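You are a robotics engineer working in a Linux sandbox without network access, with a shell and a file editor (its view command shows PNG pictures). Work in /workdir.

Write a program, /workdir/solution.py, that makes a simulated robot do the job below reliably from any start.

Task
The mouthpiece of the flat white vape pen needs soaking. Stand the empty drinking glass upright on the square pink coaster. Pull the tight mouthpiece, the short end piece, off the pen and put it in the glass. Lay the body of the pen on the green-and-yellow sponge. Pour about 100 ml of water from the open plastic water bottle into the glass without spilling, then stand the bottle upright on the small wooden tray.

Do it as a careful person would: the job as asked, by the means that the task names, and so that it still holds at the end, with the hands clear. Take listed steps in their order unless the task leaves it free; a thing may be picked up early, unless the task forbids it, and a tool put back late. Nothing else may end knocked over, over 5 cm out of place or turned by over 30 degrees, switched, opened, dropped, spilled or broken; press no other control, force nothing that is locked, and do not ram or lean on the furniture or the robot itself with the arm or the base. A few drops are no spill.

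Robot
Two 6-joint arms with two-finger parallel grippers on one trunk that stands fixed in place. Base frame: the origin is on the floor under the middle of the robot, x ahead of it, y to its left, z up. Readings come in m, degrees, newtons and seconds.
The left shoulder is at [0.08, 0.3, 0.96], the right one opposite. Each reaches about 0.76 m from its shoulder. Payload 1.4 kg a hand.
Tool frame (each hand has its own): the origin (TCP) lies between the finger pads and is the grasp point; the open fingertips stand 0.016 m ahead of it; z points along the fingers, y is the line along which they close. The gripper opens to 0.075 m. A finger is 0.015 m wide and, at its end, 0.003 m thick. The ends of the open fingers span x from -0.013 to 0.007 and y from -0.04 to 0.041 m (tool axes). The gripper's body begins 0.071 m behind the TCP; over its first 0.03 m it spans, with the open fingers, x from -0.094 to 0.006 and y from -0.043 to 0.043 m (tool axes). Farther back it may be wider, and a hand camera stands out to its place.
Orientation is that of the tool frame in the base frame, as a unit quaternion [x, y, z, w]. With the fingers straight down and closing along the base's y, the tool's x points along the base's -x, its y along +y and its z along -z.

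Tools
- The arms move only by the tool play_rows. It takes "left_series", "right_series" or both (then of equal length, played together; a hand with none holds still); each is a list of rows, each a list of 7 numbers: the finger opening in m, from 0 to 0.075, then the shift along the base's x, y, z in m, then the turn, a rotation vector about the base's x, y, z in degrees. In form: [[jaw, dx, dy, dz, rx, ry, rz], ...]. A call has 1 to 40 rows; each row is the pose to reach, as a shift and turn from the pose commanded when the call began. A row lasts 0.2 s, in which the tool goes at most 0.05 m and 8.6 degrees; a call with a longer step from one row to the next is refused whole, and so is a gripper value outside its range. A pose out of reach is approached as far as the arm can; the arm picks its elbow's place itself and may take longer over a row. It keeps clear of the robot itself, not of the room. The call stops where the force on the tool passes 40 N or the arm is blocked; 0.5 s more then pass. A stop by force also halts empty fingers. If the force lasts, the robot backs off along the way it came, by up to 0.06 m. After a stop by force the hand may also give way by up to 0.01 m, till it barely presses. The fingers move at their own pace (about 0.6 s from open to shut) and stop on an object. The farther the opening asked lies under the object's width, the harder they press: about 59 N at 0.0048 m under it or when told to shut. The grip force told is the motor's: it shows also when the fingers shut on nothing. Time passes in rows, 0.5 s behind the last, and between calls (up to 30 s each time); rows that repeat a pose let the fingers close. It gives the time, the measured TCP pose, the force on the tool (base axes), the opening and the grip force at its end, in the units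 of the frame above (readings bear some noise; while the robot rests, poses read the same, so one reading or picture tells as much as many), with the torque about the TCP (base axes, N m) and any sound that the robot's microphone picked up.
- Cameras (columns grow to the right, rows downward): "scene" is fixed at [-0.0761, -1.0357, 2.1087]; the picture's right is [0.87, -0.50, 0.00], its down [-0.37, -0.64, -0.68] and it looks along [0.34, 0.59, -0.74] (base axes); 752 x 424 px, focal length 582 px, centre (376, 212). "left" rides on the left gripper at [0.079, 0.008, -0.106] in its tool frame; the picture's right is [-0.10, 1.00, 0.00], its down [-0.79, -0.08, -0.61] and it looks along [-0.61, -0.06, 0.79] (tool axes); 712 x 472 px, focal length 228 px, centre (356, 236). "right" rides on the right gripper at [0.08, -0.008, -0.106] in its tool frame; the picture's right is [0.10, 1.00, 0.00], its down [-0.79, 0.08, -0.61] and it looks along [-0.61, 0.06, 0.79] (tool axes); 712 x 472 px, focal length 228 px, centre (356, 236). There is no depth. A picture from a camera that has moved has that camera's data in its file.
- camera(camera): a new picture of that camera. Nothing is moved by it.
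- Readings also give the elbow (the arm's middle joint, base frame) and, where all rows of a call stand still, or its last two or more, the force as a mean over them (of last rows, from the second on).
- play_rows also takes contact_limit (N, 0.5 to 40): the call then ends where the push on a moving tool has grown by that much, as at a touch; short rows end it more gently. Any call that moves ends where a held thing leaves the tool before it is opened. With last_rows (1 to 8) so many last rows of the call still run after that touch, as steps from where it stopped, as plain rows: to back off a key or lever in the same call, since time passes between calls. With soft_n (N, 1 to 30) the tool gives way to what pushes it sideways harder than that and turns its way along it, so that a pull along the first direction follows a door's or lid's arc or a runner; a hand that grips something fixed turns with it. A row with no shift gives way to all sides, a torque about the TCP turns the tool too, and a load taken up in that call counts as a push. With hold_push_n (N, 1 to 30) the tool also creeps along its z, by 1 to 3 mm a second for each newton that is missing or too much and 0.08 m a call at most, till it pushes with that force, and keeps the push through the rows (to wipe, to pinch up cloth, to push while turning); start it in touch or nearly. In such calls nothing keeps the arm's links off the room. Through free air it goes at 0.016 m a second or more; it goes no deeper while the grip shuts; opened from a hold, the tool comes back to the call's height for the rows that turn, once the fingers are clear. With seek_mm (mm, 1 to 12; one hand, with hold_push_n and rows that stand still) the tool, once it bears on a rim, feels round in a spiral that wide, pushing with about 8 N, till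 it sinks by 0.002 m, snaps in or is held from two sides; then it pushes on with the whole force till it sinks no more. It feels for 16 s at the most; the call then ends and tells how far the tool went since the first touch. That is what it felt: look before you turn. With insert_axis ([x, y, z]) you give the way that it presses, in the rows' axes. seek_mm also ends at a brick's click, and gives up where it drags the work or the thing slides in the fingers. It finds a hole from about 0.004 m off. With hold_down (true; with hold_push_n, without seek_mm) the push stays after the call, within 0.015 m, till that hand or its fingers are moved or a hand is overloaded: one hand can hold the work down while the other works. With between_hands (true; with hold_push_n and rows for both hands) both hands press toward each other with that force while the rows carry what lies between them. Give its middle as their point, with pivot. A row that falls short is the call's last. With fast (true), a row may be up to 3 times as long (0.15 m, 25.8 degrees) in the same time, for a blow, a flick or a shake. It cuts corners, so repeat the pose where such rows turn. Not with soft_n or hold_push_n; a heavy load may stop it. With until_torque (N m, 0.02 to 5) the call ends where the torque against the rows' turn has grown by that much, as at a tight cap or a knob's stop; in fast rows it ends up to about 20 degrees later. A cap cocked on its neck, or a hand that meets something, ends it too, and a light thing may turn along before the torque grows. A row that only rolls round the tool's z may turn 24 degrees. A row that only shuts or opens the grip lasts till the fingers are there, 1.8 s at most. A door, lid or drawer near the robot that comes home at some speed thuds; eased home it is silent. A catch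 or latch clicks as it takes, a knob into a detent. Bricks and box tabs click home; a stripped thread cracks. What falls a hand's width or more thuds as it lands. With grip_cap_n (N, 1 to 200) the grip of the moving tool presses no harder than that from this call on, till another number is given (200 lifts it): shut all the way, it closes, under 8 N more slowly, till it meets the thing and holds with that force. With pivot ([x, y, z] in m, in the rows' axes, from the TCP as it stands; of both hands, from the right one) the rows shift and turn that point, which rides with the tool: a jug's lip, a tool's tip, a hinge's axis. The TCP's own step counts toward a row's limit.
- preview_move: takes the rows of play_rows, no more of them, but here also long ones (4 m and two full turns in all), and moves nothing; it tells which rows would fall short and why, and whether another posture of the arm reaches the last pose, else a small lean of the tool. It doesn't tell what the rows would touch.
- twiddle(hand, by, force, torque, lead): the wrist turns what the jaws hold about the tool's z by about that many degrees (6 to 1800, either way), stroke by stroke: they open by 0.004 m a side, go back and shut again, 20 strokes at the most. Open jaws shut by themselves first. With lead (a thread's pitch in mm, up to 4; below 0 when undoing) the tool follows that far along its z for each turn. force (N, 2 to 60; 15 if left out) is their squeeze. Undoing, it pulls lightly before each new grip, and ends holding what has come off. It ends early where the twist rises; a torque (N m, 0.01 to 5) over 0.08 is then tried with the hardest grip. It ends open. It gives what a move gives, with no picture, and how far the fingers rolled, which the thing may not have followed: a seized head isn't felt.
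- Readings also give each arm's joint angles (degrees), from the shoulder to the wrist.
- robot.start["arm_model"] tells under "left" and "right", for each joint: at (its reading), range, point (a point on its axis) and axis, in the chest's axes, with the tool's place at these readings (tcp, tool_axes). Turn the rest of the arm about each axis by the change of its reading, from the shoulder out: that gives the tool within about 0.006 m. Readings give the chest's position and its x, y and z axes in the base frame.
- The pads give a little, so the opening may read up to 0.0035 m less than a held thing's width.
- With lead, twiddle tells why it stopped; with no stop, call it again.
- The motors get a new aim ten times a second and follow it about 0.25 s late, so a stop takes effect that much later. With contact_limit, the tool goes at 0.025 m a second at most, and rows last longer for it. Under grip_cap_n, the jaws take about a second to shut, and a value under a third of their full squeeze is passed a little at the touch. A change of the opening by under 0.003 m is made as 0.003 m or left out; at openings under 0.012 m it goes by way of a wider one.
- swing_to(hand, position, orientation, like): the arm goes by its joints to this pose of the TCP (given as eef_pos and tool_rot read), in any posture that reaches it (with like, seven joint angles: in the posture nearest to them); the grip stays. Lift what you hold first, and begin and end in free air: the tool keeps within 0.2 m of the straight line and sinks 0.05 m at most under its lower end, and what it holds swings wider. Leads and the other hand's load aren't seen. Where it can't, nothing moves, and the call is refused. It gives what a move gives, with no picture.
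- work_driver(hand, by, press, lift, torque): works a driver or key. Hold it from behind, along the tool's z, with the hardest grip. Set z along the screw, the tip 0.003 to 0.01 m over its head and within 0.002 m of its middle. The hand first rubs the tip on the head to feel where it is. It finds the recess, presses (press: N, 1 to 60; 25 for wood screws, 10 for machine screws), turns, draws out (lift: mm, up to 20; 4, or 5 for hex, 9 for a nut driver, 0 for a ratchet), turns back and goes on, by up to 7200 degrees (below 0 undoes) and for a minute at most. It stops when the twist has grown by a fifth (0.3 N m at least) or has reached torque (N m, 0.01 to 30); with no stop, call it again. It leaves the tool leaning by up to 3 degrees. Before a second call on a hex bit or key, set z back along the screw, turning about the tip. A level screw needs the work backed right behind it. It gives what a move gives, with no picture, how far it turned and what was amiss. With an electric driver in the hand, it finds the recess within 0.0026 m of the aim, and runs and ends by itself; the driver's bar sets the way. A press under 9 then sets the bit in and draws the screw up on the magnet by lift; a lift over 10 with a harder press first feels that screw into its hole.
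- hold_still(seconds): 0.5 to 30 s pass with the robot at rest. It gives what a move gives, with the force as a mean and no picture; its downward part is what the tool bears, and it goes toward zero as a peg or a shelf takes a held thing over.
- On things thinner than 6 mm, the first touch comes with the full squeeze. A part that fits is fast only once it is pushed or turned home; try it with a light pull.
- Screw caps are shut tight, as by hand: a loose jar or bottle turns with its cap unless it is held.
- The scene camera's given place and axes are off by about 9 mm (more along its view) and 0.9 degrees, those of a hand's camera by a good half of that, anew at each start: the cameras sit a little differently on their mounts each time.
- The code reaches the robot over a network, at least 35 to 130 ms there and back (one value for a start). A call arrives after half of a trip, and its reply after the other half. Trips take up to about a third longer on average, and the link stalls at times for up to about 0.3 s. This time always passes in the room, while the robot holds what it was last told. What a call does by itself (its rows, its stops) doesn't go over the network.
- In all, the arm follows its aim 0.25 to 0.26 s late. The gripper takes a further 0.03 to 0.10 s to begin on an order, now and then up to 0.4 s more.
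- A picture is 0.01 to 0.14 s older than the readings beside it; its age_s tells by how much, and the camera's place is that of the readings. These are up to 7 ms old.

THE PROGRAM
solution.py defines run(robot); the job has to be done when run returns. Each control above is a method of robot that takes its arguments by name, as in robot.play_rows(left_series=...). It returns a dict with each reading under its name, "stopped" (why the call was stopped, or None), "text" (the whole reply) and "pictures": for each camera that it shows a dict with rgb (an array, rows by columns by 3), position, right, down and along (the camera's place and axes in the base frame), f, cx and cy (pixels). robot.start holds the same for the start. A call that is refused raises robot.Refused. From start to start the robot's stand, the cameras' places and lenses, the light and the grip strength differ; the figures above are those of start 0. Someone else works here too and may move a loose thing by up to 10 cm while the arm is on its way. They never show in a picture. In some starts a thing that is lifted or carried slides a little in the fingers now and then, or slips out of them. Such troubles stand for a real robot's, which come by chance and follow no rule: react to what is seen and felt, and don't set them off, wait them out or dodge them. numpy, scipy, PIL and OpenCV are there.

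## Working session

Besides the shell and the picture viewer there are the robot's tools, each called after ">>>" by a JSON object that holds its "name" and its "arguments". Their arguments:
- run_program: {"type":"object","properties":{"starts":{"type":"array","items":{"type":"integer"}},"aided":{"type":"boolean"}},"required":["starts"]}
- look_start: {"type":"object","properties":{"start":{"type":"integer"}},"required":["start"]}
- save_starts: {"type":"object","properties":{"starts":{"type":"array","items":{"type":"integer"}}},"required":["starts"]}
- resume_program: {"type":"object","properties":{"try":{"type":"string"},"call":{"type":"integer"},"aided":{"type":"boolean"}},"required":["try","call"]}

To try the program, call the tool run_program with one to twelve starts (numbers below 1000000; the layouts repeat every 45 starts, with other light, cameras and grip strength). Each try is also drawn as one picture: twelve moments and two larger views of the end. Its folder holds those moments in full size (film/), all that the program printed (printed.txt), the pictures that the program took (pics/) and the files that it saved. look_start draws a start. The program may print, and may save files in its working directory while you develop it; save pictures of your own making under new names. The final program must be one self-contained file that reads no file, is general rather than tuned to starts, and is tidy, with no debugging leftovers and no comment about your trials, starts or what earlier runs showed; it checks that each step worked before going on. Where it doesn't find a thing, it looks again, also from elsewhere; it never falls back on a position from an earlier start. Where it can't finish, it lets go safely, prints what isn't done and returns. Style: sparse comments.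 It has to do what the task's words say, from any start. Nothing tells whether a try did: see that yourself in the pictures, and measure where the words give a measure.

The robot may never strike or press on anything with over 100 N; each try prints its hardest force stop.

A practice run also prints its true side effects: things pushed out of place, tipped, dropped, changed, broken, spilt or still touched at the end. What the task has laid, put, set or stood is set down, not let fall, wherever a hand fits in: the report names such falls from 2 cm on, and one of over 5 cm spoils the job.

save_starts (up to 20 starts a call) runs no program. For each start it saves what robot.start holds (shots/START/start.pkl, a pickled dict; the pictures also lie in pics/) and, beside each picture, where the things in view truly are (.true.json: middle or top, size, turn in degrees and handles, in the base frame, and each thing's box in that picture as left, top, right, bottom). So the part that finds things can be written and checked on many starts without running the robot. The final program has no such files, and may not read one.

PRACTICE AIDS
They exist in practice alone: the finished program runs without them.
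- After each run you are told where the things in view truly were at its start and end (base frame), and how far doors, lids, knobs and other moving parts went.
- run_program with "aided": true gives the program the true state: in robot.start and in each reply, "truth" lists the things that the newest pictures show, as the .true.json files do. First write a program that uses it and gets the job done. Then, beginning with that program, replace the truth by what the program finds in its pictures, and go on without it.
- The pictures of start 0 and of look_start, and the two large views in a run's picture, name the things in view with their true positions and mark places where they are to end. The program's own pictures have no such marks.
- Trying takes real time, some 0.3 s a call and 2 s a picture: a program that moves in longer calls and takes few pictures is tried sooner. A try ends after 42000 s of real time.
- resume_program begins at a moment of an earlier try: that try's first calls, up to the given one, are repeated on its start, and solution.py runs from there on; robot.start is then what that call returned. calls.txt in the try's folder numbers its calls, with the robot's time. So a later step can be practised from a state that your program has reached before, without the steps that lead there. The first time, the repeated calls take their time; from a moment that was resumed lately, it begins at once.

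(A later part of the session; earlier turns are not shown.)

```bash
cd /workdir && cat p6_job.py
```

```text
# ---------------------------------------------------------------- the job

SWINGS = (0, 15, -15, 30, -30, 45, -45, 60, -60)
MAT = 0.004  # height of the coaster's top and of the tray's floor
LIP = 0.21
FILL = 0.0415  # 100 ml stand this high over the glass's foot
# The right hand's pose on the mouthpiece, in the pen's axes: end on, closing on the flat faces.
END_ON = pose([0.028, 0, 0.006], np.transpose([-Y, Z, -X]))


def round_balls(heights, radius):
    return np.c_[np.outer(heights, Z), radius(np.array(heights))]


def flat_balls(back, front):
    return np.linspace([back + 0.01, 0, 0.008, 0.011], [front - 0.01, 0, 0.008, 0.011], 6)


def spun(T, point, degrees):
    """A pose turned about the upright through a point."""
    return pose(point, turn(Z, degrees)) @ pose(-point) @ T


class Job(Cell):

    def __init__(self, robot):
        super().__init__(robot)
        self.pulled = False
        self.dry = None
        self.tilt = 40

    # ------------------------------------------------------------ glass and bottle

    def pick_glass(self):
        """Pinch the rim at its side."""
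        arm = self.right

        def grasps():
            rim, coaster = self.where[GLASS][:3, 3] + 0.092 * Z, self.where[COASTER][:3, 3] + 0.092 * Z
            for pitch, swing, side in itertools.product((30, 36, 42, 48, 54), SWINGS[:5], (1, -1)):
                grip = pose([-0.005, side * 0.038, -0.012], turn(X, -4 * side) @ facing(0, pitch))
                there = pose(coaster + 0.04 * Z, turn(Z, arm.bearing(coaster))) @ grip
                grasp = pose(rim, turn(Z, arm.bearing(rim) + swing)) @ grip
                yield [there, backed(grasp, 0.13), shifted(backed(grasp, 0.03), 0.025 * Z), grasp]

        if COASTER not in self.where:
            self.search(arm, COASTER)
        self.rig.grip(arm, 0.04)
        self.go(arm, self.approach(arm, GLASS, lambda: self.choose(arm, grasps(), 0.04, [GLASS])[1:]), exact=True, speed=0.06)
        self.take(arm, Load(GLASS, inv(arm.pose) @ self.where[GLASS], round_balls([0.035, 0.055], glass_radius), 0.005, arm.pose), 30)
        self.go(arm, [arm.pose, shifted(arm.pose, 0.025 * Z)], speed=0.06, pushes={arm: 2.5 * Z})

    def pick_bottle(self):
        """Grip it gently round its middle."""
        arm = self.right

        def grasps():
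            foot = self.where[BOTTLE][:3, 3]
            for pitch, swing in itertools.product((72, 66, 60), SWINGS):
                grasp = pose(foot, turn(Z, arm.bearing(foot) + swing)) @ pose([0.006, 0, 0.092], facing(0, pitch))
                yield [backed(grasp, 0.15), backed(grasp, 0.08), grasp]

        self.rig.grip(arm, OPEN)
        grasp = self.approach(arm, BOTTLE, lambda: self.choose(arm, grasps(), OPEN, [BOTTLE]))
        self.go(arm, backed(grasp, 0.06), exact=True, speed=0.05)
        self.go(arm, grasp, speed=0.05)
        hold = inv(arm.pose) @ pose(self.where[BOTTLE][:3, 3], turn(Z, heading(arm.pose[:3, 2])))
        hold[1, 3] = 0
        self.take(arm, Load(BOTTLE, hold, round_balls(np.r_[0.03:0.2:0.015], bottle_radius), 0.06, arm.pose), 20)
        self.go(arm, [arm.pose, shifted(arm.pose, 0.025 * Z)], speed=0.05, pushes={arm: 3.3 * Z})

    def stand(self, base, jaw, leave, within):
        """Stand the round thing in the right hand in the middle of its base, and see that it is there."""
        arm, thing = self.right, self.right.load.thing

        def places():
            middle = self.where[base][:3, 3] + MAT * Z
            upright = pose(middle) @ inv(arm.load.hold)
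            for swing in SWINGS:
                goal = spun(upright, middle, arm.bearing(middle) + swing - heading(np.cross(upright[:3, 1], Z)))
                yield [shifted(goal, 0.022 * Z), goal]

        self.lower(arm, self.approach(arm, base, lambda: self.choose(arm, places(), arm.opening, [base]), [base], 0.06))
        self.release(arm, jaw, self.table + MAT)
        self.go(arm, leave(arm.pose), speed=0.05)
        if self.glance(arm, thing) >= ASTRAY:
            self.search(arm, thing)
        if np.linalg.norm((self.where[thing] - self.where[base])[:2, 3]) > within:
            raise Retry(f'the {thing.name} stands off the {base.name}')

    def glass_on_coaster(self):
        if not self.right.load:
            self.pick_glass()
        self.stand(COASTER, 0.03, lambda T: [shifted(backed(T, 0.03), 0.025 * Z), backed(T, 0.13)], 0.022)

    def bottle_on_tray(self):
        if not self.right.load:
            self.pick_bottle()
        self.stand(TRAY, OPEN, lambda T: backed(T, 0.1), 0.025)

    # ------------------------------------------------------------ pen

    def pick_pen(self, thing):
        """Grip the body by its narrow sides, the fingers leaning toward the mouthpiece's end."""
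        arm = self.left

        def grasps():
            for pitch, back in itertools.product((38, 30, 20, 8), (0.04, 0.032, 0.05)):
                grasp = self.where[thing] @ pose([-back, 0, 0.017], facing(0, pitch))
                yield [backed(grasp, 0.13), backed(grasp, 0.06), grasp]

        self.rig.grip(arm, 0.04)
        self.lower(arm, self.approach(arm, thing, lambda: self.choose(arm, grasps(), 0.04, [thing])))
        seen = inv(arm.pose) @ self.where[thing]
        hold = pose(seen[:3, 3] * [1, 0, 1], turn(Y, np.degrees(np.arctan2(-seen[2, 0], seen[0, 0]))))
        self.take(arm, Load(thing, hold, flat_balls(-BODY, 0.025 * (thing is PEN)), 0.022, arm.pose))
        self.go(arm, shifted(arm.pose, 0.035 * Z), speed=0.06)

    def pull_mouthpiece(self):
        left, right = self.rig.arms
        pen = left.load

        def meetings():
            for height, y in itertools.product((0.19, 0.23, 0.27), (0, 0.05)):
                place = pose([0.46, y, self.table + height], turn(Z, -110) @ turn(Y, -15) @ turn(X, 35))
                yield [left.sprung(place @ inv(pen.hold), -force * place[:3, 0]) for force in (0, 15, 30, 40)]

        holding = self.choose(left, meetings(), left.opening, [right], wanted=0.03)[0]
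        self.rig.grip(right, 0.04)
        self.travel(right, backed(holding @ pen.hold @ END_ON, 0.12))
        self.travel(left, holding)
        self.go(right, backed(left.pose @ pen.hold @ END_ON, 0.04), speed=0.08)
        self.look(right)
        self.go(right, left.pose @ pen.hold @ END_ON, exact=True, speed=0.06)
        self.look(left)
        sponge = self.where[SPONGE][:3, 3] if SPONGE in self.where else pen.refuge[:3, 3]
        refuge = pose(sponge + 0.055 * Z, facing(right.bearing(sponge), 35))
        self.take(right, Load(MOUTHPIECE, inv(END_ON), np.array([(0.006, y, 0.006, 0.008) for y in (-0.005, 0.005)]), 0.012, refuge))
        axis, held = (left.pose @ pen.hold)[:3, 0], {left: left.pose, right: right.pose}
        self.rig.heard = ''
        for force in range(3, 52, 3):
            stop = self.rig.move(held, pushes={left: -force * axis, right: force * axis})
            apart = (right.pose - held[right] - left.pose + held[left])[:3, 3] @ axis > 0.015
            if stop or apart:
                break
        log('pull', force, self.rig.heard)
        if stop or apart:
            left.push = right.push = np.zeros(3)
        self.pulled = 'pop' in self.rig.heard or (apart and not self.lost(left) and not self.lost(right))
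        if not self.pulled:
            self.rig.move({arm: arm.pose for arm in held}, pushes={arm: np.zeros(3) for arm in held})
            right.load = None
            self.rig.grip(right, 0.04)
            self.go(right, backed(right.pose, 0.1))
            raise Retry('the mouthpiece did not come off')
        left.load = Load(PEN_BODY, pen.hold, flat_balls(-BODY, 0), pen.width, pen.refuge)
        self.go(right, backed(right.pose, 0.03))

    def mouthpiece_in_glass(self):
        arm = self.right

        def dips():
            foot = self.where[GLASS][:3, 3]
            ahead = arm.bearing(foot)
            for height, pitch, out in itertools.product(np.r_[0.04:0.08:0.003], range(20, 48, 4), np.r_[-0.006:0.022:0.002]):
                dip = pose(foot + out * level(ahead) + height * Z, facing(ahead, pitch))
                yield [backed(shifted(dip, 0.06 * Z), 0.09), shifted(dip, 0.075 * Z), dip]

        if not self.pulled:
            if not self.left.load:
                self.pick_pen(PEN)
            self.pull_mouthpiece()
        if not arm.load:
            raise Failed('the mouthpiece is lost')
        if self.left.load:
            self.travel(self.left, shifted(self.left.load.refuge, 0.035 * Z))
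        dip = self.approach(arm, GLASS, lambda: self.choose(arm, dips(), 0.018, wanted=0.011))
        self.go(arm, shifted(dip, 0.025 * Z), exact=True, speed=0.05)
        self.go(arm, dip, exact=True, speed=0.03)
        self.release(arm, 0.018, self.table + MAT)
        self.go(arm, [shifted(dip, 0.07 * Z), backed(shifted(dip, 0.07 * Z), 0.05)], speed=0.05)
        self.glance(arm, GLASS)
        if holds_mouthpiece(self.look(arm), self.where[GLASS][:3, 3]) < 0.03:
            raise Retry('the mouthpiece is not seen in the glass')
        self.park(arm)

    def body_on_sponge(self):
        arm = self.left

        def rests():
            sponge = self.where[SPONGE]
            ahead = arm.bearing(sponge[:3, 3])
            for swing in sorted(SWINGS, key=lambda swing: abs(wrap(ahead + swing - heading(sponge[:3, 0]), 180))):
                rest = pose(sponge[:3, 3] + SPONGE.height * Z, turn(Z, ahead + swing)) @ pose(BODY / 2 * X) @ inv(arm.load.hold)
                yield [backed(shifted(rest, 0.03 * Z), 0.08), shifted(rest, 0.03 * Z), rest]

        if not arm.load:
            self.pick_pen(PEN_BODY)
        self.lower(arm, self.approach(arm, SPONGE, lambda: self.choose(arm, rests(), 0.032, [SPONGE])))
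        self.release(arm, 0.032, self.table + SPONGE.height)
        self.go(arm, [shifted(arm.pose, 0.03 * Z), backed(shifted(arm.pose, 0.03 * Z), 0.08)], speed=0.06)
        if lies_on_sponge(self.look(arm), self.where[PEN_BODY], self.where[SPONGE]) > 0.6:
            self.where[PEN_BODY][2, 3] = self.table
            raise Retry("the pen's body is not seen on the sponge")

    # ------------------------------------------------------------ pouring

    def tipped(self, yaw, aside, tilt):
        """The right hand's pose with the bottle tilted toward the glass, its lip just clear of the rim."""
        toward = level(yaw + aside)
        back = np.interp(tilt, [0, 30, 45, 60], [0.1, 0.042, 0.02, 0.016])
        up = np.interp(tilt, [0, 30, 45, 60, 75, 90], [0.231, 0.218, 0.191, 0.156, 0.133, 0.124])
        lip = self.where[GLASS][:3, 3] - back * toward + up * Z
        return pose(lip, turn(np.cross(Z, toward), tilt) @ turn(Z, yaw)) @ pose(-LIP * Z) @ inv(self.right.load.hold)

    def watch_glass(self):
        arm, middle = self.left, self.where[GLASS][:3, 3] + 0.04 * Z
        aims = ([backed(pose(middle, facing(arm.bearing(middle) + swing, pitch)), far)]
                for far in (0.15, 0.18, 0.22) for pitch in (45, 38, 30) for swing in (0, -15, 15, -30))
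        self.travel(arm, self.choose(arm, aims, arm.opening, wanted=0.03)[0])

    def water_in_glass(self):
        arm = self.right
        if self.dry is None:
            self.watch_glass()
        if not arm.load:
            self.pick_bottle()
        ahead = arm.bearing(self.where[GLASS][:3, 3])
        ways = [(ahead + swing, aside) for aside in (55, 45, 65) for swing in (-15, 0, -30, 15, -45, 30)]
        options = [[self.tipped(*way, tilt) for tilt in range(0, 106, 15)] for way in ways]
        arc = self.choose(arm, options, arm.opening, wanted=0.012)
        way = next(way for way, option in zip(ways, options) if option is arc)
        self.travel(arm, arc[0], speed=0.06)
        try:
            self.go(arm, arc[1:3] + [self.tipped(*way, 40)], speed=0.06)
            self.fill(way)
        finally:
            lean = np.degrees(np.arccos((arm.pose @ arm.load.hold)[2, 2]))
            if not self.lost(arm):
                self.rig.move({arm: arc[int(lean) // 15::-1]}, speed=0.06)

    def fill(self, way):
        """Tilt by small steps while the left camera follows the level; pause to read it calm, and top up if need be."""
        arm = self.right
        self.dry = self.dry or self.look(self.left)
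        glass, quality = GLASS.fit([self.dry], seen_along(self.dry, self.where[GLASS]), (0, 1, 1, 0, 0, 0))
        log('rim', quality, 1000 * (glass - self.where[GLASS])[:3, 3], way[0] - arm.bearing(glass[:3, 3]), way[1])
        if quality < 0.12:
            raise Failed('the glass is not under the bottle')
        for _ in range(4):
            water, rise = water_level(self.look(self.left), self.dry, glass[:3, 3]), 0
            if water > FILL - 0.0025:
                return
            while water + 0.7 * rise < FILL:
                if self.tilt > 110:
                    raise Failed('the bottle gives too little water')
                if rise < 0.0015:
                    self.tilt += 1 if water > 0.006 else np.interp(self.tilt, [45, 75], [5, 2])
                self.go(arm, self.tipped(*way, self.tilt))
                rise = max(water_level(self.look(self.left), self.dry, glass[:3, 3]) - water, 0)
                water += rise
                log('tilt', round(self.tilt, 1))
            self.go(arm, self.tipped(*way, self.tilt - 12), spin=40)
            self.rig.wait(1.5)
            self.tilt -= 1
        raise Failed('the level in the glass stays too low')

    # ------------------------------------------------------------ troubles

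    def recover(self, trouble):
        """Forget a load that has slipped out, and lift the hand off it."""
        for arm in self.rig.arms:
            if self.lost(arm):
                arm.push = np.zeros(3)
                thing = arm.load.thing
                self.release(arm, min(arm.load.width + 0.015, OPEN), self.table)
                self.rig.move({arm: [shifted(arm.pose, 0.03 * Z), backed(shifted(arm.pose, 0.03 * Z), 0.08)]}, speed=0.05)
                self.search(arm, thing)

    def attempt(self, step):
        for _ in range(4):
            try:
                return step()
            except Retry as trouble:
                self.recover(trouble)
        return step()

    def withdraw(self):
        """Set down whatever is still held, and take the hands away."""
        for arm in self.rig.arms[::-1]:
            if arm.load and not self.lost(arm):
                refuge = arm.load.refuge
                self.travel(arm, shifted(refuge, 0.025 * Z), speed=0.06)
                self.lower(arm, refuge)
                self.release(arm, min(arm.load.width + 0.02, OPEN), self.table)
                self.go(arm, backed(arm.pose, 0.1), speed=0.05)
            self.park(arm)


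def run(robot):
    job = Job(robot)
    steps = [('looking over the table', job.survey),
             ('standing the glass on the coaster', job.glass_on_coaster),
             ('putting the mouthpiece in the glass', job.mouthpiece_in_glass),
             ("laying the pen's body on the sponge", job.body_on_sponge),
             ('pouring the water', job.water_in_glass),
             ('standing the bottle on the tray', job.bottle_on_tray)]
    try:
        while steps:
            job.attempt(steps[0][1])
            steps.pop(0)
    except (Failed, robot.Refused) as trouble:
        print(f'Not done: {", ".join(name for name, _ in steps)} ({trouble})')
    try:
        job.withdraw()
    except (Failed, robot.Refused) as trouble:
        print(f'Not done: taking the hands clear ({trouble})')
```

```bash
cd /workdir && cat p1_core.py p2_rig.py
```

```text
"""Soak the vape pen's mouthpiece: glass on the coaster, mouthpiece in the glass, pen on the sponge, pour, bottle on the tray."""
import itertools

import cv2
import numpy as np
from scipy import ndimage, sparse
from scipy.spatial import cKDTree
from scipy.spatial.transform import Rotation

X, Y, Z = np.eye(3)
OPEN = 0.075
TIP = 0.016
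# Outline of the +y finger in tool axes, y counted from its pad: front edge, tip, back edge.
FINGER = np.array([[6, 21.1, -46.5], [6, 6.8, -11.7], [6, 2.5, 12.2], [5, 1.3, 15.6],
                   [3, 0.5, 16.4], [-7, 0.5, 16.2], [-28.7, 0.5, -11]]) / 1000
JOINTS = [0, 1, 3, 4, 5, 6]
LINK_WEIGHTS = np.array([14, 10, 5, 4, 7])
STIFFNESS = np.array([80, 80, 80, 12, 10, 10])
FRICTION = np.radians([0.23, 0.25, 0.17, 0.33, 0.33, 0.27])


class Failed(Exception):
    """A step can't be finished."""


class Retry(Failed):
    """A step went wrong in a way that a new attempt may mend."""


# ---------------------------------------------------------------- geometry

def unit(v):
    return v / np.linalg.norm(v, axis=-1, keepdims=True)


def matrix(vector):
    return Rotation.from_rotvec(vector).as_matrix()


def turn(axis, degrees):
    return matrix(np.radians(degrees) * np.asarray(axis, float))


def rotvec(R):
    return Rotation.from_matrix(R).as_rotvec()


def heading(v):
    return np.degrees(np.arctan2(v[1], v[0]))


def level(degrees):
    return turn(Z, degrees)[:, 0]


def wrap(degrees, period=360):
    return (degrees + period / 2) % period - period / 2


def facing(yaw, pitch, roll=0):
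    """Tool axes: pitch 0 points the fingers down, pitch 90 level along yaw."""
    return turn(Z, yaw) @ turn(Y, 180 - pitch) @ turn(Z, roll)


def pose(position, axes=np.eye(3)):
    T = np.eye(4)
    T[:3, :3], T[:3, 3] = axes, position
    return T


def shifted(T, by):
    return pose(T[:3, 3] + by, T[:3, :3])


def apply(T, points):
    return np.asarray(points) @ T[:3, :3].T + T[:3, 3]


def blend(A, B, share):
    R = matrix(share * rotvec(B[:3, :3] @ A[:3, :3].T))
    return pose(A[:3, 3] + share * (B[:3, 3] - A[:3, 3]), R @ A[:3, :3])


def gap(A, B):
    """Distance (m) and angle (degrees) between two poses."""
    return np.linalg.norm(A[:3, 3] - B[:3, 3]), np.degrees(np.linalg.norm(rotvec(A[:3, :3] @ B[:3, :3].T)))


inv = np.linalg.inv


# ---------------------------------------------------------------- arms

class Arm:
    """One arm. 'Told' poses are those of the readings; all other poses are true ones, after calibration."""

    def __init__(self, name, start):
        model, chest = start['arm_model'][name], np.array(start['chest position'])
        self.name = name
        self.side = 1 if name == 'left' else -1
        self.home = np.radians(model['at'])[JOINTS]
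        self.range = np.radians(model['range'])[JOINTS]
        self.points = np.array(model['point'])[JOINTS] + chest
        self.axes = unit(np.array(model['axis'])[JOINTS])
        self.tool = pose(chest + model['tcp'], Rotation.from_matrix(np.transpose(model['tool_axes'])).as_matrix())
        self.base, self.offset, self.flex = np.eye(4), np.zeros(6), np.zeros(6)
        self.sense, self.push = np.zeros(6), np.zeros(3)
        self.read(start)
        self.command = self.told
        self.jaw, self.load = OPEN, None
        self.mount = inv(self.told) @ camera_pose(start['pictures'][name])

    def read(self, reply):
        name = self.name
        self.told = pose(reply[name + '_eef_pos'], Rotation.from_quat(reply[name + '_tool_rot']).as_matrix())
        self.q = self.solve(self.chain, self.told, np.radians(reply[name + '_joint angles'])[JOINTS])[0]
        self.pose = self.actual(self.q)[0]
        self.opening = reply[name + '_opening']
        self.force = np.array(reply.get(name + '_mean force', reply[name + '_ft_force']))

    def chain(self, q, T=np.eye(4)):
        """Tool pose, and each joint's point and axis."""
        points, axes = [], []
        for R, point, axis in zip(matrix(self.axes * (q - self.home)[:, None]), self.points, self.axes):
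            points.append(apply(T, point))
            axes.append(T[:3, :3] @ axis)
            T = T @ pose(point - R @ point, R)
        return T @ self.tool, np.array(points), np.array(axes)

    def burden(self, q):
        """Torque that the arm's own weight puts on each joint."""
        tool, points, axes = self.chain(q)
        centres = np.vstack([(points[1:4] + points[2:5]) / 2, points[5], apply(tool, [-0.04, 0, -0.09])])
        torques = np.einsum('jlk,jk->jl', np.cross(centres - points[:, None], -Z), axes)
        return np.triu(torques, -1) @ LINK_WEIGHTS

    def actual(self, q, play=0):
        """The chain as it truly stands at these readings."""
        return self.chain(q + self.offset + self.flex * self.burden(q) + play, self.base)

    def friction(self, q):
        return FRICTION + 0.0008 * np.abs(self.burden(q))

    def lag(self, q, push):
        """How far the joints trail their aim through friction, and through a force that the hand exerts."""
        tool, points, axes = self.chain(q)
        return self.friction(q) * self.sense + np.cross(axes, tool[:3, 3] - points) @ push / STIFFNESS

    def sprung(self, T, push):
        """Where the hand flies from a pose when what it pushes against gives way."""
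        q = self.solve(self.actual, T, self.home)[0]
        return self.actual(q + self.lag(q, push))[0]

    def solve(self, model, T, q, margin=-0.05):
        """Joint readings for a pose, and whether they reach it."""
        for _ in range(60):
            now, points, axes = model(q)
            miss = np.r_[T[:3, 3] - now[:3, 3], 0.2 * rotvec(T[:3, :3] @ now[:3, :3].T)]
            if np.linalg.norm(miss) < 2e-5:
                return q, True
            J = np.vstack([np.cross(axes, now[:3, 3] - points).T, 0.2 * axes.T])
            step = J.T @ np.linalg.solve(J @ J.T + 5e-5 * np.eye(6), miss)
            q = np.clip(q + step * min(1, 0.3 / np.abs(step).max()), self.range[:, 0] + margin, self.range[:, 1] - margin)
        return q, False

    def slack(self, *poses):
        """Degrees that the joints keep from their limits (and the elbow from being straight) over these poses."""
        q, least = self.home, np.inf
        for T in poses:
            q, reached = self.solve(self.actual, T, q)
            if not reached:
                return -1
            least = min(least, (q - self.range[:, 0]).min(), (self.range[:, 1] - q).min(), q[2] - np.radians(22))
        return np.degrees(least)

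    def bearing(self, point):
        return heading(point - self.points[0])


def camera_pose(picture):
    axes = np.transpose([picture['right'], picture['down'], picture['along']])
    return pose(picture['position'], Rotation.from_matrix(axes).as_matrix())


class Rig:
    """Moves the arms through true poses and takes pictures."""

    def __init__(self, robot):
        self.robot = robot
        self.left, self.right = Arm('left', robot.start), Arm('right', robot.start)
        self.arms = (self.left, self.right)
        self.heard = ''

    def play(self, commands, **options):
        """Send told poses, a list for each arm; gives why the robot stopped early, if it did."""
        count = max(map(len, commands.values()))
        tracks = [[arm.command] + poses + poses[-1:] * (count - len(poses)) for arm, poses in commands.items()]
        rows = []
        for n in range(count):
            parts = 1 + int(max(max(np.divide(gap(track[n], track[n + 1]), (0.048, 8.3))) for track in tracks))
            rows += [[blend(track[n], track[n + 1], (k + 1) / parts) for track in tracks] for k in range(parts)]
        for first in range(0, len(rows), 40):
            batch = dict(zip(commands, zip(*rows[first:first + 40])))
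            reply = self.robot.play_rows(**options, **{arm.name + '_series': [
                [float(arm.jaw), *(T[:3, 3] - arm.command[:3, 3]).tolist(),
                 *np.degrees(rotvec(T[:3, :3] @ arm.command[:3, :3].T)).tolist()] for T in poses] for arm, poses in batch.items()})
            self.note(reply)
            for arm, poses in batch.items():
                arm.command = poses[-1]
                if reply['stopped']:
                    arm.command, arm.sense = arm.told, np.zeros(6)
            if reply['stopped']:
                return reply['stopped']
        return None

    def note(self, reply):
        self.heard += ' '.join(line for line in reply['text'].splitlines() if line.startswith('heard'))
        for arm in self.arms:
            arm.read(reply)

    def move(self, routes, speed=0.12, spin=22, pushes=None, **options):
        """Ease each arm through its poses along straight lines; pushes are the forces that the hands take up meanwhile."""
        commands = {}
        for arm, route in routes.items():
            q, start, commands[arm] = arm.q, arm.pose, []
            lead = arm.solve(arm.chain, arm.command, q)[0] - q - arm.lag(q, arm.push)
            lead -= np.clip(0.7 * lead, -0.8 * arm.friction(q), 0.8 * arm.friction(q))
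            push = (pushes or {}).get(arm, arm.push)
            for goal in route if isinstance(route, list) else [route]:
                rows = int(5 * max(np.divide(gap(start, goal), (speed, spin)))) + (2 if push is arm.push else 5)
                for share in np.arange(1, rows + 1) / rows:
                    before, q = q, arm.solve(arm.actual, blend(start, goal, share ** 2 * (3 - 2 * share)), q, margin=0.01)[0]
                    arm.sense = np.clip(arm.sense + (q - before) / 0.001, -1, 1)
                    commands[arm].append(arm.chain(q + lead + arm.lag(q, arm.push + share * (push - arm.push)))[0])
                start, arm.push = goal, push
        return self.play(commands, **options)

    def settle(self, arm, goal, within=0.0016, **options):
        """Move, then correct for what the soft joints leave."""
        for _ in range(4):
            stop = self.move({arm: goal}, **options)
            goal = goal[-1] if isinstance(goal, list) else goal
            if stop or gap(arm.pose, goal)[0] < within:
                return stop
        return None

    def grip(self, arm, jaw, force=200):
        arm.jaw = jaw
        self.play({arm: [arm.command] * 2}, grip_cap_n=force)

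    def wait(self, seconds):
        self.note(self.robot.hold_still(seconds=seconds))

    def look(self, arm):
        return View(arm, self.robot.camera(camera=arm.name)['pictures'][arm.name])
```

```bash
cd /workdir && cat p3_calib.py p4_find.py
```

```text
# ---------------------------------------------------------------- pictures

def finger_outline(side, opening):
    return (FINGER + [0, opening / 2, 0]) * [1, side, 1]


class View:
    """A hand camera's picture together with the arm's state."""

    def __init__(self, arm, picture):
        self.arm, self.q, self.opening = arm, arm.q, arm.opening
        self.rgb = picture['rgb']
        self.f, self.centre = picture['f'], np.array([picture['cx'], picture['cy']]) - 0.5
        smooth = cv2.GaussianBlur(self.rgb.astype(np.float32), (0, 0), 0.6) + 6
        bright = smooth.sum(2)
        logs = np.log(smooth / np.median(smooth[bright >= np.percentile(bright, 70)], 0))
        self.shade, self.tint = logs.mean(2), (logs[..., 0] - logs[..., 1]) + 1j * (logs[..., 2] - logs[..., 1])
        self.locate()

    def locate(self):
        self.tool = self.arm.actual(self.q)[0]
        self.camera = self.tool @ self.arm.mount
        hidden = np.zeros(self.rgb.shape[:2], np.uint8)
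        body = list(itertools.product((-0.09, 0.007), (-0.05, 0.05), (-0.061, -0.09)))
        motor = list(itertools.product((-0.07, -0.02), (-0.033, 0.033), (-0.07, -0.16)))
        for part in [body, motor] + [np.vstack([finger_outline(side, self.opening), [
                (x, side * (self.opening / 2 + y), -0.065) for x in (-0.09, 0.007) for y in (0, 0.027)]]) for side in (1, -1)]:
            corners = self.project(apply(self.tool, part))
            cv2.fillConvexPoly(hidden, cv2.convexHull(np.round(corners).astype(np.int32)), 1)
        self.free = 1 - cv2.dilate(hidden, np.ones((5, 5), np.uint8))
        self.free[:2] = self.free[-2:] = self.free[:, :2] = self.free[:, -2:] = 0

    def project(self, points):
        local = (points - self.camera[:3, 3]) @ self.camera[:3, :3]
        depth = local[..., 2:]
        return np.where(depth > 0.005, local[..., :2] / np.maximum(depth, 0.005) * self.f + self.centre, -1e4)

    def rays(self, pixels):
        flat = (np.asarray(pixels) - self.centre) / self.f
        return unit(np.concatenate([flat, np.ones_like(flat[..., :1])], -1)) @ self.camera[:3, :3].T


def sample(image, pixels):
    """Bilinear lookup; zero outside the picture."""
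    flat = pixels.astype(np.float32).reshape(-1, pixels.shape[-2], 2)
    return cv2.remap(image, flat, None, cv2.INTER_LINEAR).reshape(pixels.shape[:-1])


def along(line, count):
    """Evenly spread points on each piece of a polyline, with their directions."""
    line = np.asarray(line, float)
    share = (np.arange(count) + 0.5)[:, None, None] / count
    step = np.diff(line, axis=0)
    return (line[:-1] + share * step).reshape(-1, 3), np.tile(unit(step), (count, 1))


def climb(score, start, steps, rounds=12):
    """Pattern search for the best parameters; score takes rows of them."""
    best, steps = np.array(start, float), np.array(steps, float)
    grid = np.array(list(itertools.product(*[(0, -1, 1) if step else (0,) for step in steps])))
    for _ in range(rounds):
        trials = best + grid * steps
        scores = score(trials)
        best, steps = trials[scores.argmax()], steps * (0.9 if scores.argmax() else 0.5)
    return best, scores.max()


# ---------------------------------------------------------------- calibration

def fit_mount(arm, views):
    """Shift the camera on its mount until the open fingers appear where they are seen."""
    view = views[0]
    points, normals = [], []
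    for side in (1, -1):
        spots, directions = along(finger_outline(side, view.opening)[:6], 6)
        a, b = (view.project(apply(view.tool, p)) for p in (spots, spots + 0.001 * directions))
        points.append(spots)
        normals.append(side * unit(b - a)[:, ::-1] * [-1, 1])
    points, normals = np.vstack(points), np.vstack(normals)

    def score(shifts, reach):
        pixels = view.project(apply(view.tool, points - shifts[:, None]))
        steps = [sample(v.shade, pixels + reach * normals) - sample(v.shade, pixels - reach * normals) for v in views]
        return np.tanh(np.maximum(steps, 0)).mean((0, 2))

    grid = np.array(list(itertools.product(np.arange(-0.022, 0.0221, 0.002), repeat=3)))
    rough = grid[score(grid, 3).argmax()]
    shift, quality = climb(lambda shifts: score(shifts, 1.2), rough, [0.0015] * 3)
    if quality > 0.15:
        arm.mount = shifted(arm.mount, shift)
    return quality > 0.15


def feature_tracks(views):
    """Spots seen in several pictures: for each sighting its view, its track and its pixel."""
    sift = cv2.SIFT_create(1500, contrastThreshold=0.02, enable_precise_upscale=True)
    features = []
    for view in views:
        grey = np.uint8(255 * (view.rgb.mean(2) / 255) ** 0.7)
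        keys, codes = sift.detectAndCompute(grey, cv2.erode(view.free, np.ones((15, 15), np.uint8)))
        features.append((np.array([key.pt for key in keys]), np.sqrt(codes / codes.sum(1, keepdims=True))))
    first = np.cumsum([0] + [len(pixels) for pixels, _ in features])
    links = []
    for i, j in itertools.combinations(range(len(views)), 2):
        alike = features[i][1] @ features[j][1].T
        a, b = np.arange(len(alike)), alike.argmax(1)
        best, mutual = alike[a, b], alike.argmax(0)[b] == a
        alike[a, b] = 0
        keep = mutual & (1 - best < 0.56 * (1 - alike.max(1)))
        a, b = a[keep], b[keep]
        if len(a) < 20:
            continue
        flat = [(features[k][0][n] - views[k].centre) / views[k].f for k, n in ((i, a), (j, b))]
        agree = cv2.findEssentialMat(*flat, np.eye(3), cv2.USAC_MAGSAC, 0.999, 1.5 / views[i].f)[1]
        if agree is not None and agree.sum() >= 20:
            links.append(np.c_[first[i] + a, first[j] + b][agree.ravel() > 0])
    if not links:
        raise Failed('the pictures share no features to calibrate on')
    links = np.vstack(links)
    graph = sparse.coo_matrix((np.ones(len(links)), links.T), shape=(first[-1], first[-1]))
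    track = sparse.csgraph.connected_components(graph, directed=False)[1]
    seen_in = np.repeat(np.arange(len(views)), np.diff(first))
    sightings = np.bincount(track)
    distinct = np.bincount(np.unique(np.c_[track, seen_in], axis=0)[:, 0])
    keep = ((sightings >= 3) & (sightings == distinct))[track]
    return seen_in[keep], np.unique(track[keep], return_inverse=True)[1], np.vstack([p for p, _ in features])[keep]


def block_rows(blocks, column, width):
    """Sparse matrix with one block in each row of blocks."""
    return sparse.bsr_matrix((blocks, column, np.arange(len(blocks) + 1)),
                             shape=(len(blocks) * blocks.shape[1], width * blocks.shape[2])).tocsr()


def calibrate(arms, views):
    """Bundle adjustment for the joints' zero offsets and the cameras' mounts; gives the room's points and the error."""
    mount_spread = [0.0005 if fit_mount(arm, [v for v in views if v.arm is arm]) else 0.005 for arm in arms]
    for view in views:
        view.locate()
    seen_in, track, pixels = feature_tracks(views)
    f, count = views[0].f, track.max() + 1
    flat = (pixels - views[0].centre) / f
    mounts = [arm.mount for arm in arms]
    # Unknowns of an arm: joint offsets, flex, its camera's turn and shift, its shift at home. Of a picture: the joints' play.
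    spread = np.concatenate([np.repeat([0.012, 0.05, 0.003, 0.007, s, 0.002], [3, 3, 6, 3, 3, 3]) for s in mount_spread]
                            + [[0.0015] * 6 * len(views)])
    guess, points = np.zeros(len(spread)), None
    for tolerance in (40, 30, 20, 10, 5, 3, 2, 1.5, 1, 1, 0.7, 0.7, 0.7, 0.7):
        for arm, mount, own in zip(arms, mounts, guess[:21 * len(arms)].reshape(-1, 21).copy()):
            arm.offset, arm.flex, arm.base = own[:6], own[6:12], np.eye(4)
            arm.mount = pose(own[15:18], matrix(own[12:15])) @ mount
            arm.base = pose(own[18:] + (arm.tool - arm.actual(arm.home)[0])[:3, 3])
        cameras, effect = np.zeros((len(views), 4, 4)), np.zeros((len(views), 6, len(guess)))
        for k, view in enumerate(views):
            arm = view.arm
            own, play = 21 * arms.index(arm), 21 * len(arms) + 6 * k
            tool, pivots, axes = arm.actual(view.q, guess[play:play + 6])
            cameras[k] = tool @ arm.mount
            joints = np.c_[axes, np.cross(axes, cameras[k, :3, 3] - pivots)]
            at_home = np.c_[0 * axes, np.cross(arm.axes, arm.tool[:3, 3] - arm.points)]
            R = tool[:3, :3].T
            effect[k, :, own:own + 21] = np.vstack([
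                joints - at_home, joints * arm.burden(view.q)[:, None] - at_home * arm.burden(arm.home)[:, None],
                np.c_[R, np.cross(R, cameras[k, :3, 3] - tool[:3, 3])], np.c_[0 * R, R], np.eye(6)[3:]]).T
            effect[k, :, play:play + 6] = joints.T
        R, eye = cameras[seen_in, :3, :3], cameras[seen_in, :3, 3]
        if points is None:
            rays = unit(np.einsum('nij,nj->ni', R, np.c_[flat, np.ones(len(flat))]))
            points = np.array([ndimage.mean(c, track, range(count)) for c in (eye + 0.5 * rays).T]).T
        offsets = points[track] - eye
        local = np.einsum('nji,nj->ni', R, offsets)
        depth = np.maximum(local[:, 2:], 0.03)
        miss = f * (local[:, :2] / depth - flat)
        error = np.linalg.norm(miss, axis=1)
        weight = 2 * (local[:, 2] > 0.05) / np.hypot(1, error / tolerance) * np.where(error > 6 * tolerance, 0.05, 1)
        slope = np.concatenate([np.tile(np.eye(2), (len(flat), 1, 1)), -(local[:, :2] / depth)[..., None]], 2)
        by_point = (f * weight / depth[:, 0])[:, None, None] * slope @ R.transpose(0, 2, 1)
        Jc = block_rows(np.concatenate([np.cross(by_point, offsets[:, None]), -by_point], 2), seen_in, len(views))
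        Jp = block_rows(by_point, track, count)
        normal = np.tile(100 * np.eye(3), (count, 1, 1))
        np.add.at(normal, track, by_point.transpose(0, 2, 1) @ by_point)
        loose, link = block_rows(inv(normal), np.arange(count), count), Jc.T @ Jp
        miss, effect = (miss * weight[:, None]).ravel(), effect.reshape(-1, len(guess))
        step = -np.linalg.solve(effect.T @ (Jc.T @ Jc - link @ loose @ link.T).toarray() @ effect + np.diag(spread ** -2),
                                effect.T @ (Jc.T @ miss - link @ (loose @ (Jp.T @ miss))) + guess / spread ** 2)
        points = points - (loose @ (Jp.T @ miss + link.T @ (effect @ step))).reshape(-1, 3)
        guess += step
    for arm in arms:
        arm.pose = arm.actual(arm.q)[0]
    for view, camera in zip(views, cameras):
        view.locate()
        view.camera = camera
    return points[ndimage.maximum(error, track, range(count)) < 1], np.median(error)


# ---------------------------------------------------------------- things

BODY = 0.083


def coloured(hue, strength):
    def cue(view):
        off = np.angle(view.tint * np.exp(-1j * np.radians(hue)), deg=True)
        vivid = np.interp(np.abs(view.tint) / strength, [0, 1, 2.8, 4], [0, 1, 1, 0])
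        return (vivid * np.exp(-(off / 28) ** 2) * (view.shade > -2.1)).astype(np.float32)
    return cue


def thin_lines(view):
    return np.tanh(cv2.morphologyEx(view.shade, cv2.MORPH_BLACKHAT, np.ones((5, 5), np.uint8)) / 0.25)


def circle(radius, z=0, count=36):
    angles = np.linspace(0, 2 * np.pi, count, endpoint=False)
    return np.c_[radius * np.cos(angles), radius * np.sin(angles), np.full(count, z)]


def lattice(*axes):
    return np.stack(np.meshgrid(*axes, indexing='ij'), -1)


def rectangle(back, front, width, margin):
    """Pairs of points just inside and outside a rectangle's sides."""
    corners = np.array([(back, -width / 2, 0), (front, -width / 2, 0), (front, width / 2, 0), (back, width / 2, 0)])
    pairs = []
    for a, b in zip(corners, np.roll(corners, -1, 0)):
        spots = a + np.linspace(0.15, 0.85, int(3 + 80 * np.linalg.norm(b - a)))[:, None] * (b - a)
        inward = np.cross(Z, unit(b - a))
        pairs.append(np.stack([spots + margin * inward, spots - margin * inward], 1))
    return np.concatenate(pairs)


def respond(step, contrast):
    """How well a step in a cue fits the contrast expected: it saturates, and far too strong a step is something else."""
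    return np.tanh(step / contrast) * (step < 9 * contrast)


class Thing:
    """How a thing looks: pairs of points round a level face of it, with its cue stronger at the first of each pair."""

    def __init__(self, name, height, cue, pairs, period, least, bulk, contrast=1):
        self.name, self.height, self.cue, self.pairs = name, height, cue, pairs
        self.guesses = 8 if period == 360 else 3
        self.period, self.least, self.bulk = period, least, np.reshape(bulk, (-1, 3))
        self.contrast = np.broadcast_to(contrast, len(pairs(1))).astype(np.float32)

    def search(self, views, centre, reach, step=0.002):
        """The likeliest poses on a level map round centre."""
        pairs = self.pairs(1.6)
        pad = int(np.linalg.norm(pairs, axis=2).max() / step) + 2
        size = 2 * np.round(np.array(reach) / step).astype(int) + 1
        xs, ys = (c + step * (np.arange(n + 2 * pad) - n // 2 - pad) for c, n in zip(centre, size))
        grid = lattice(xs, ys, centre[2] + self.height)[:, :, 0]
        total, weight = 0, 1e-6
        for view in views:
            pixels = view.project(grid)
            seen = sample(view.free, pixels) / np.square(grid - view.camera[:3, 3]).sum(2)
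            total, weight = total + seen * sample(self.cue(view), pixels), weight + seen
        chart = np.where(weight > 1e-3, total / weight, np.nan).astype(np.float32)
        angles, scores = np.arange(0, self.period or 1, 5), []
        for angle in angles:
            cells = pad + np.round(pairs @ turn(Z, angle).T / step).astype(int)[..., :2]
            steps = (np.subtract(*(chart[a:a + size[0], b:b + size[1]] for a, b in pair)) for pair in cells)
            scores.append(sum(np.nan_to_num(respond(step, contrast)) for step, contrast in zip(steps, self.contrast)))
        scores = np.array(scores)
        peaks = np.argwhere(scores == ndimage.maximum_filter(scores, 9, mode=('wrap', 'nearest', 'nearest')))
        peaks = peaks[np.argsort(-scores[tuple(peaks.T)])[:self.guesses]]
        return [pose([xs[i + pad], ys[j + pad], centre[2]], turn(Z, angles[k])) for k, i, j in peaks]

    def find(self, views, centre, reach, expected=None):
        """The best matching pose near centre, or None; the expected pose gets the benefit of the doubt."""
        place, quality = max((self.fit(views, start) for start in self.search(views, centre, reach)), key=lambda fit: fit[1])
        if expected is not None:
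            near = self.fit(views, expected)
            place, quality = near if near[1] > 0.88 * quality else (place, quality)
        return place if quality > self.least else None

    def fit(self, views, start, free=(1, 1, 0, 0, 0, 1)):
        """Refine a pose by the free shifts and turns in its own axes; gives it and how well it matches."""
        points = (self.pairs(1) + self.height * Z).reshape(-1, 3)
        views = [view for view in views if sample(view.free, view.project(apply(start, points))).mean() > 0.3]
        if not views:
            return start, 0
        cues = [self.cue(view) for view in views]

        def measure(trials):
            moved = apply(start, points @ matrix(trials[:, 3:]).transpose(0, 2, 1) + trials[:, None, :3])
            total, weight = 0, 0
            for view, cue in zip(views, cues):
                pixels = view.project(moved)
                values, seen = sample(cue, pixels), sample(view.free, pixels)
                seen = seen[:, ::2] * seen[:, 1::2] / np.square(moved[0].mean(0) - view.camera[:3, 3]).sum()
                total, weight = total + seen * respond(values[:, ::2] - values[:, 1::2], self.contrast), weight + seen
            return (total / np.maximum(weight, 1e-6)).sum(1) / np.maximum((weight > 0).sum(1), 0.3 * len(points))

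        best, quality = climb(measure, np.zeros(6), np.multiply(free, [0.002] * 3 + [0.035] * 2 + [0.035 * bool(self.period)]))
        return start @ pose(best[:3], matrix(best[3:])), quality


def rim_pairs(scale):
    return np.concatenate([np.stack([circle(0.0385), circle(0.0385 + side * 0.003 * scale)], 1) for side in (1, -1)])


def ring_pairs(scale):
    return np.concatenate([np.stack([circle(0.0145, count=16), circle(0.0145 + out, up, 16)], 1)
                           for out, up in ((0.012, 0), (0, 0.012), (0, -0.012))])


def label_pairs(scale):
    """The neck ring and the label's green band, seen along x."""
    sides = [[(-0.004, side * 0.029, z), (-0.004, side * 0.033, z)] for side in (1, -1) for z in np.linspace(0.062, 0.071, 8)]
    hem = [[0.031 * level(angle) + z * Z for z in (0.061, 0.057)] for angle in np.linspace(130, 230, 20)]
    return np.concatenate([ring_pairs(scale) + 0.195 * Z, sides, hem])


def pen_thing(name, front):
    """White on white, so its faint outline is backed by the dark charging port at its rear."""
    port = [[(-BODY, y + aside, up - 0.003), (-BODY, y, -0.003)] for y in np.linspace(-0.003, 0.003, 5)
            for aside, up in ((0, 0.0035), (0, -0.0035), (np.copysign(0.008, y) - y, 0))]
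    contrast = [0.08] * len(rectangle(-BODY, front, 0.021, 0)) + [0.3] * len(port)
    return Thing(name, 0.009, lambda view: view.shade, lambda s: np.concatenate([rectangle(-BODY, front, 0.021, 0.002 * s), port]),
                 360, 0.45, slab(BODY, 0.022, 0.012) - BODY / 2 * X, contrast)


def slab(length, width, height):
    return lattice(np.linspace(-length / 2, length / 2, 12), np.linspace(-width / 2, width / 2, 9), height)


def bottle_radius(height):
    return np.interp(height, [0.125, 0.185, 0.195, 0.21], [0.032, 0.014, 0.016, 0.012])


def glass_radius(height):
    return np.interp(height, [0, 0.092], [0.033, 0.04])


COASTER = Thing('coaster', 0.002, coloured(20, 0.14), lambda s: rectangle(-0.045, 0.045, 0.09, 0.004), 90, 0.2, slab(0.1, 0.1, 0))
SPONGE = Thing('sponge', 0.032, coloured(213, 0.3), lambda s: rectangle(-0.044, 0.044, 0.058, 0.003), 180, 0.3, slab(0.09, 0.06, 0.032))
TRAY = Thing('tray', 0.009, coloured(-52, 0.4), lambda s: rectangle(-0.06, 0.06, 0.08, 0.002 * s), 180, 0.3, slab(0.12, 0.08, 0.012))
GLASS = Thing('glass', 0.091, thin_lines, rim_pairs, 0, 0.2, [circle(glass_radius(h), h, 60) for h in np.linspace(0, 0.092, 24)])
BOTTLE = Thing('bottle', 0.195, coloured(-72, 0.7), ring_pairs, 0, 0.15, [circle(bottle_radius(h), h, 20) for h in np.linspace(0, 0.213, 18)])
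LABEL = Thing('label', 0, lambda view: BOTTLE.cue(view) + coloured(-141, 0.6)(view), label_pairs, 0, 0.2, [])
PEN, PEN_BODY = pen_thing('pen', 0.025), pen_thing('body of the pen', 0)
MOUTHPIECE = Thing('mouthpiece', 0.009, PEN.cue, lambda s: rectangle(0, 0.025, 0.021, 0.002 * s), 180, 0.7, [], 0.08)
THINGS = (COASTER, SPONGE, TRAY, GLASS, BOTTLE, PEN)


def seen_along(view, place):
    """A round thing's place, turned so that its x points away from the camera."""
    return pose(place[:3, 3], turn(Z, heading(place[:3, 3] - view.camera[:3, 3])))


def table_height(points):
    """The lowest crowded layer among the points in front of the robot."""
    heights = points[points[:, 0] < 0.95, 2]
    levels = np.arange(0.6, 0.9, 0.001)
    crowd = (np.abs(heights - levels[:, None]) < 0.005).sum(1)
    return np.median(heights[np.abs(heights - levels[np.argmax(crowd > 0.6 * crowd.max())]) < 0.008])


def dark_clutter(views, table):
    """Places over the table that look black from all sides."""
    grid = lattice(np.arange(0.25, 0.85, 0.008), np.arange(-0.6, 0.6, 0.008), table + np.arange(0.006, 0.12, 0.008))
    seen = dark = 0
    for view in views:
        pixels = view.project(grid)
        free = sample(view.free, pixels).astype(int)
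        seen, dark = seen + free, dark + free * (sample(view.shade, pixels) < -1.1)
    black = (seen >= 4) & (dark >= 0.9 * seen)
    black[:np.argmax((dark < 0.5 * seen)[:, :, 0].mean(1) > 0.5) + 1] = False
    return grid[black]


def water_level(view, dry, foot):
    """Height of the water over the glass's foot: up to where the far wall has changed its colour since the dry picture."""
    change = view.tint - dry.tint
    change = np.hypot(*(cv2.GaussianBlur(part.astype(np.float32), (0, 0), 0.7) for part in (change.real, change.imag)))
    heights = np.arange(0.004, 0.075, 0.0005)
    arc = np.array([level(heading(foot - view.camera[:3, 3]) + angle) for angle in range(-60, 61, 5)])
    wall = foot + (glass_radius(heights) - 0.002)[:, None, None] * arc + heights[:, None, None] * Z
    profile = np.median(sample(change, view.project(wall)), 1)
    return heights[np.cumsum(np.minimum(profile, 0.06) - 0.022 - np.median(profile[-30:])).argmax()]


def holds_mouthpiece(view, foot):
    """Whether something white lies on the glass's floor, over the pink of the coaster."""
    pixels = view.project(foot + np.array([circle(radius, 0.021) for radius in np.linspace(0.004, 0.027, 9)]))
    pink = sample((view.tint * np.exp(-1j * np.radians(20))).real.astype(np.float32), pixels)
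    shade, seen = sample(view.shade, pixels), sample(view.free, pixels) > 0
    white = (pink < 0.4 * np.percentile(pink[seen], 75)) & (shade > np.percentile(shade[seen], 25) + 0.2)
    return white[seen].mean()


def lies_on_sponge(view, body, sponge):
    """Whether the pen's body hides the sponge's green where it should lie."""
    green = SPONGE.cue(view)
    covered = sample(green, view.project(apply(body, slab(0.05, 0.012, 0.012)[:, :, 0] - BODY / 2 * X)))
    around = sample(green, view.project(apply(sponge, slab(0.08, 0.05, SPONGE.height)[:, :, 0])))
    return covered.mean() / np.percentile(around, 80)
```

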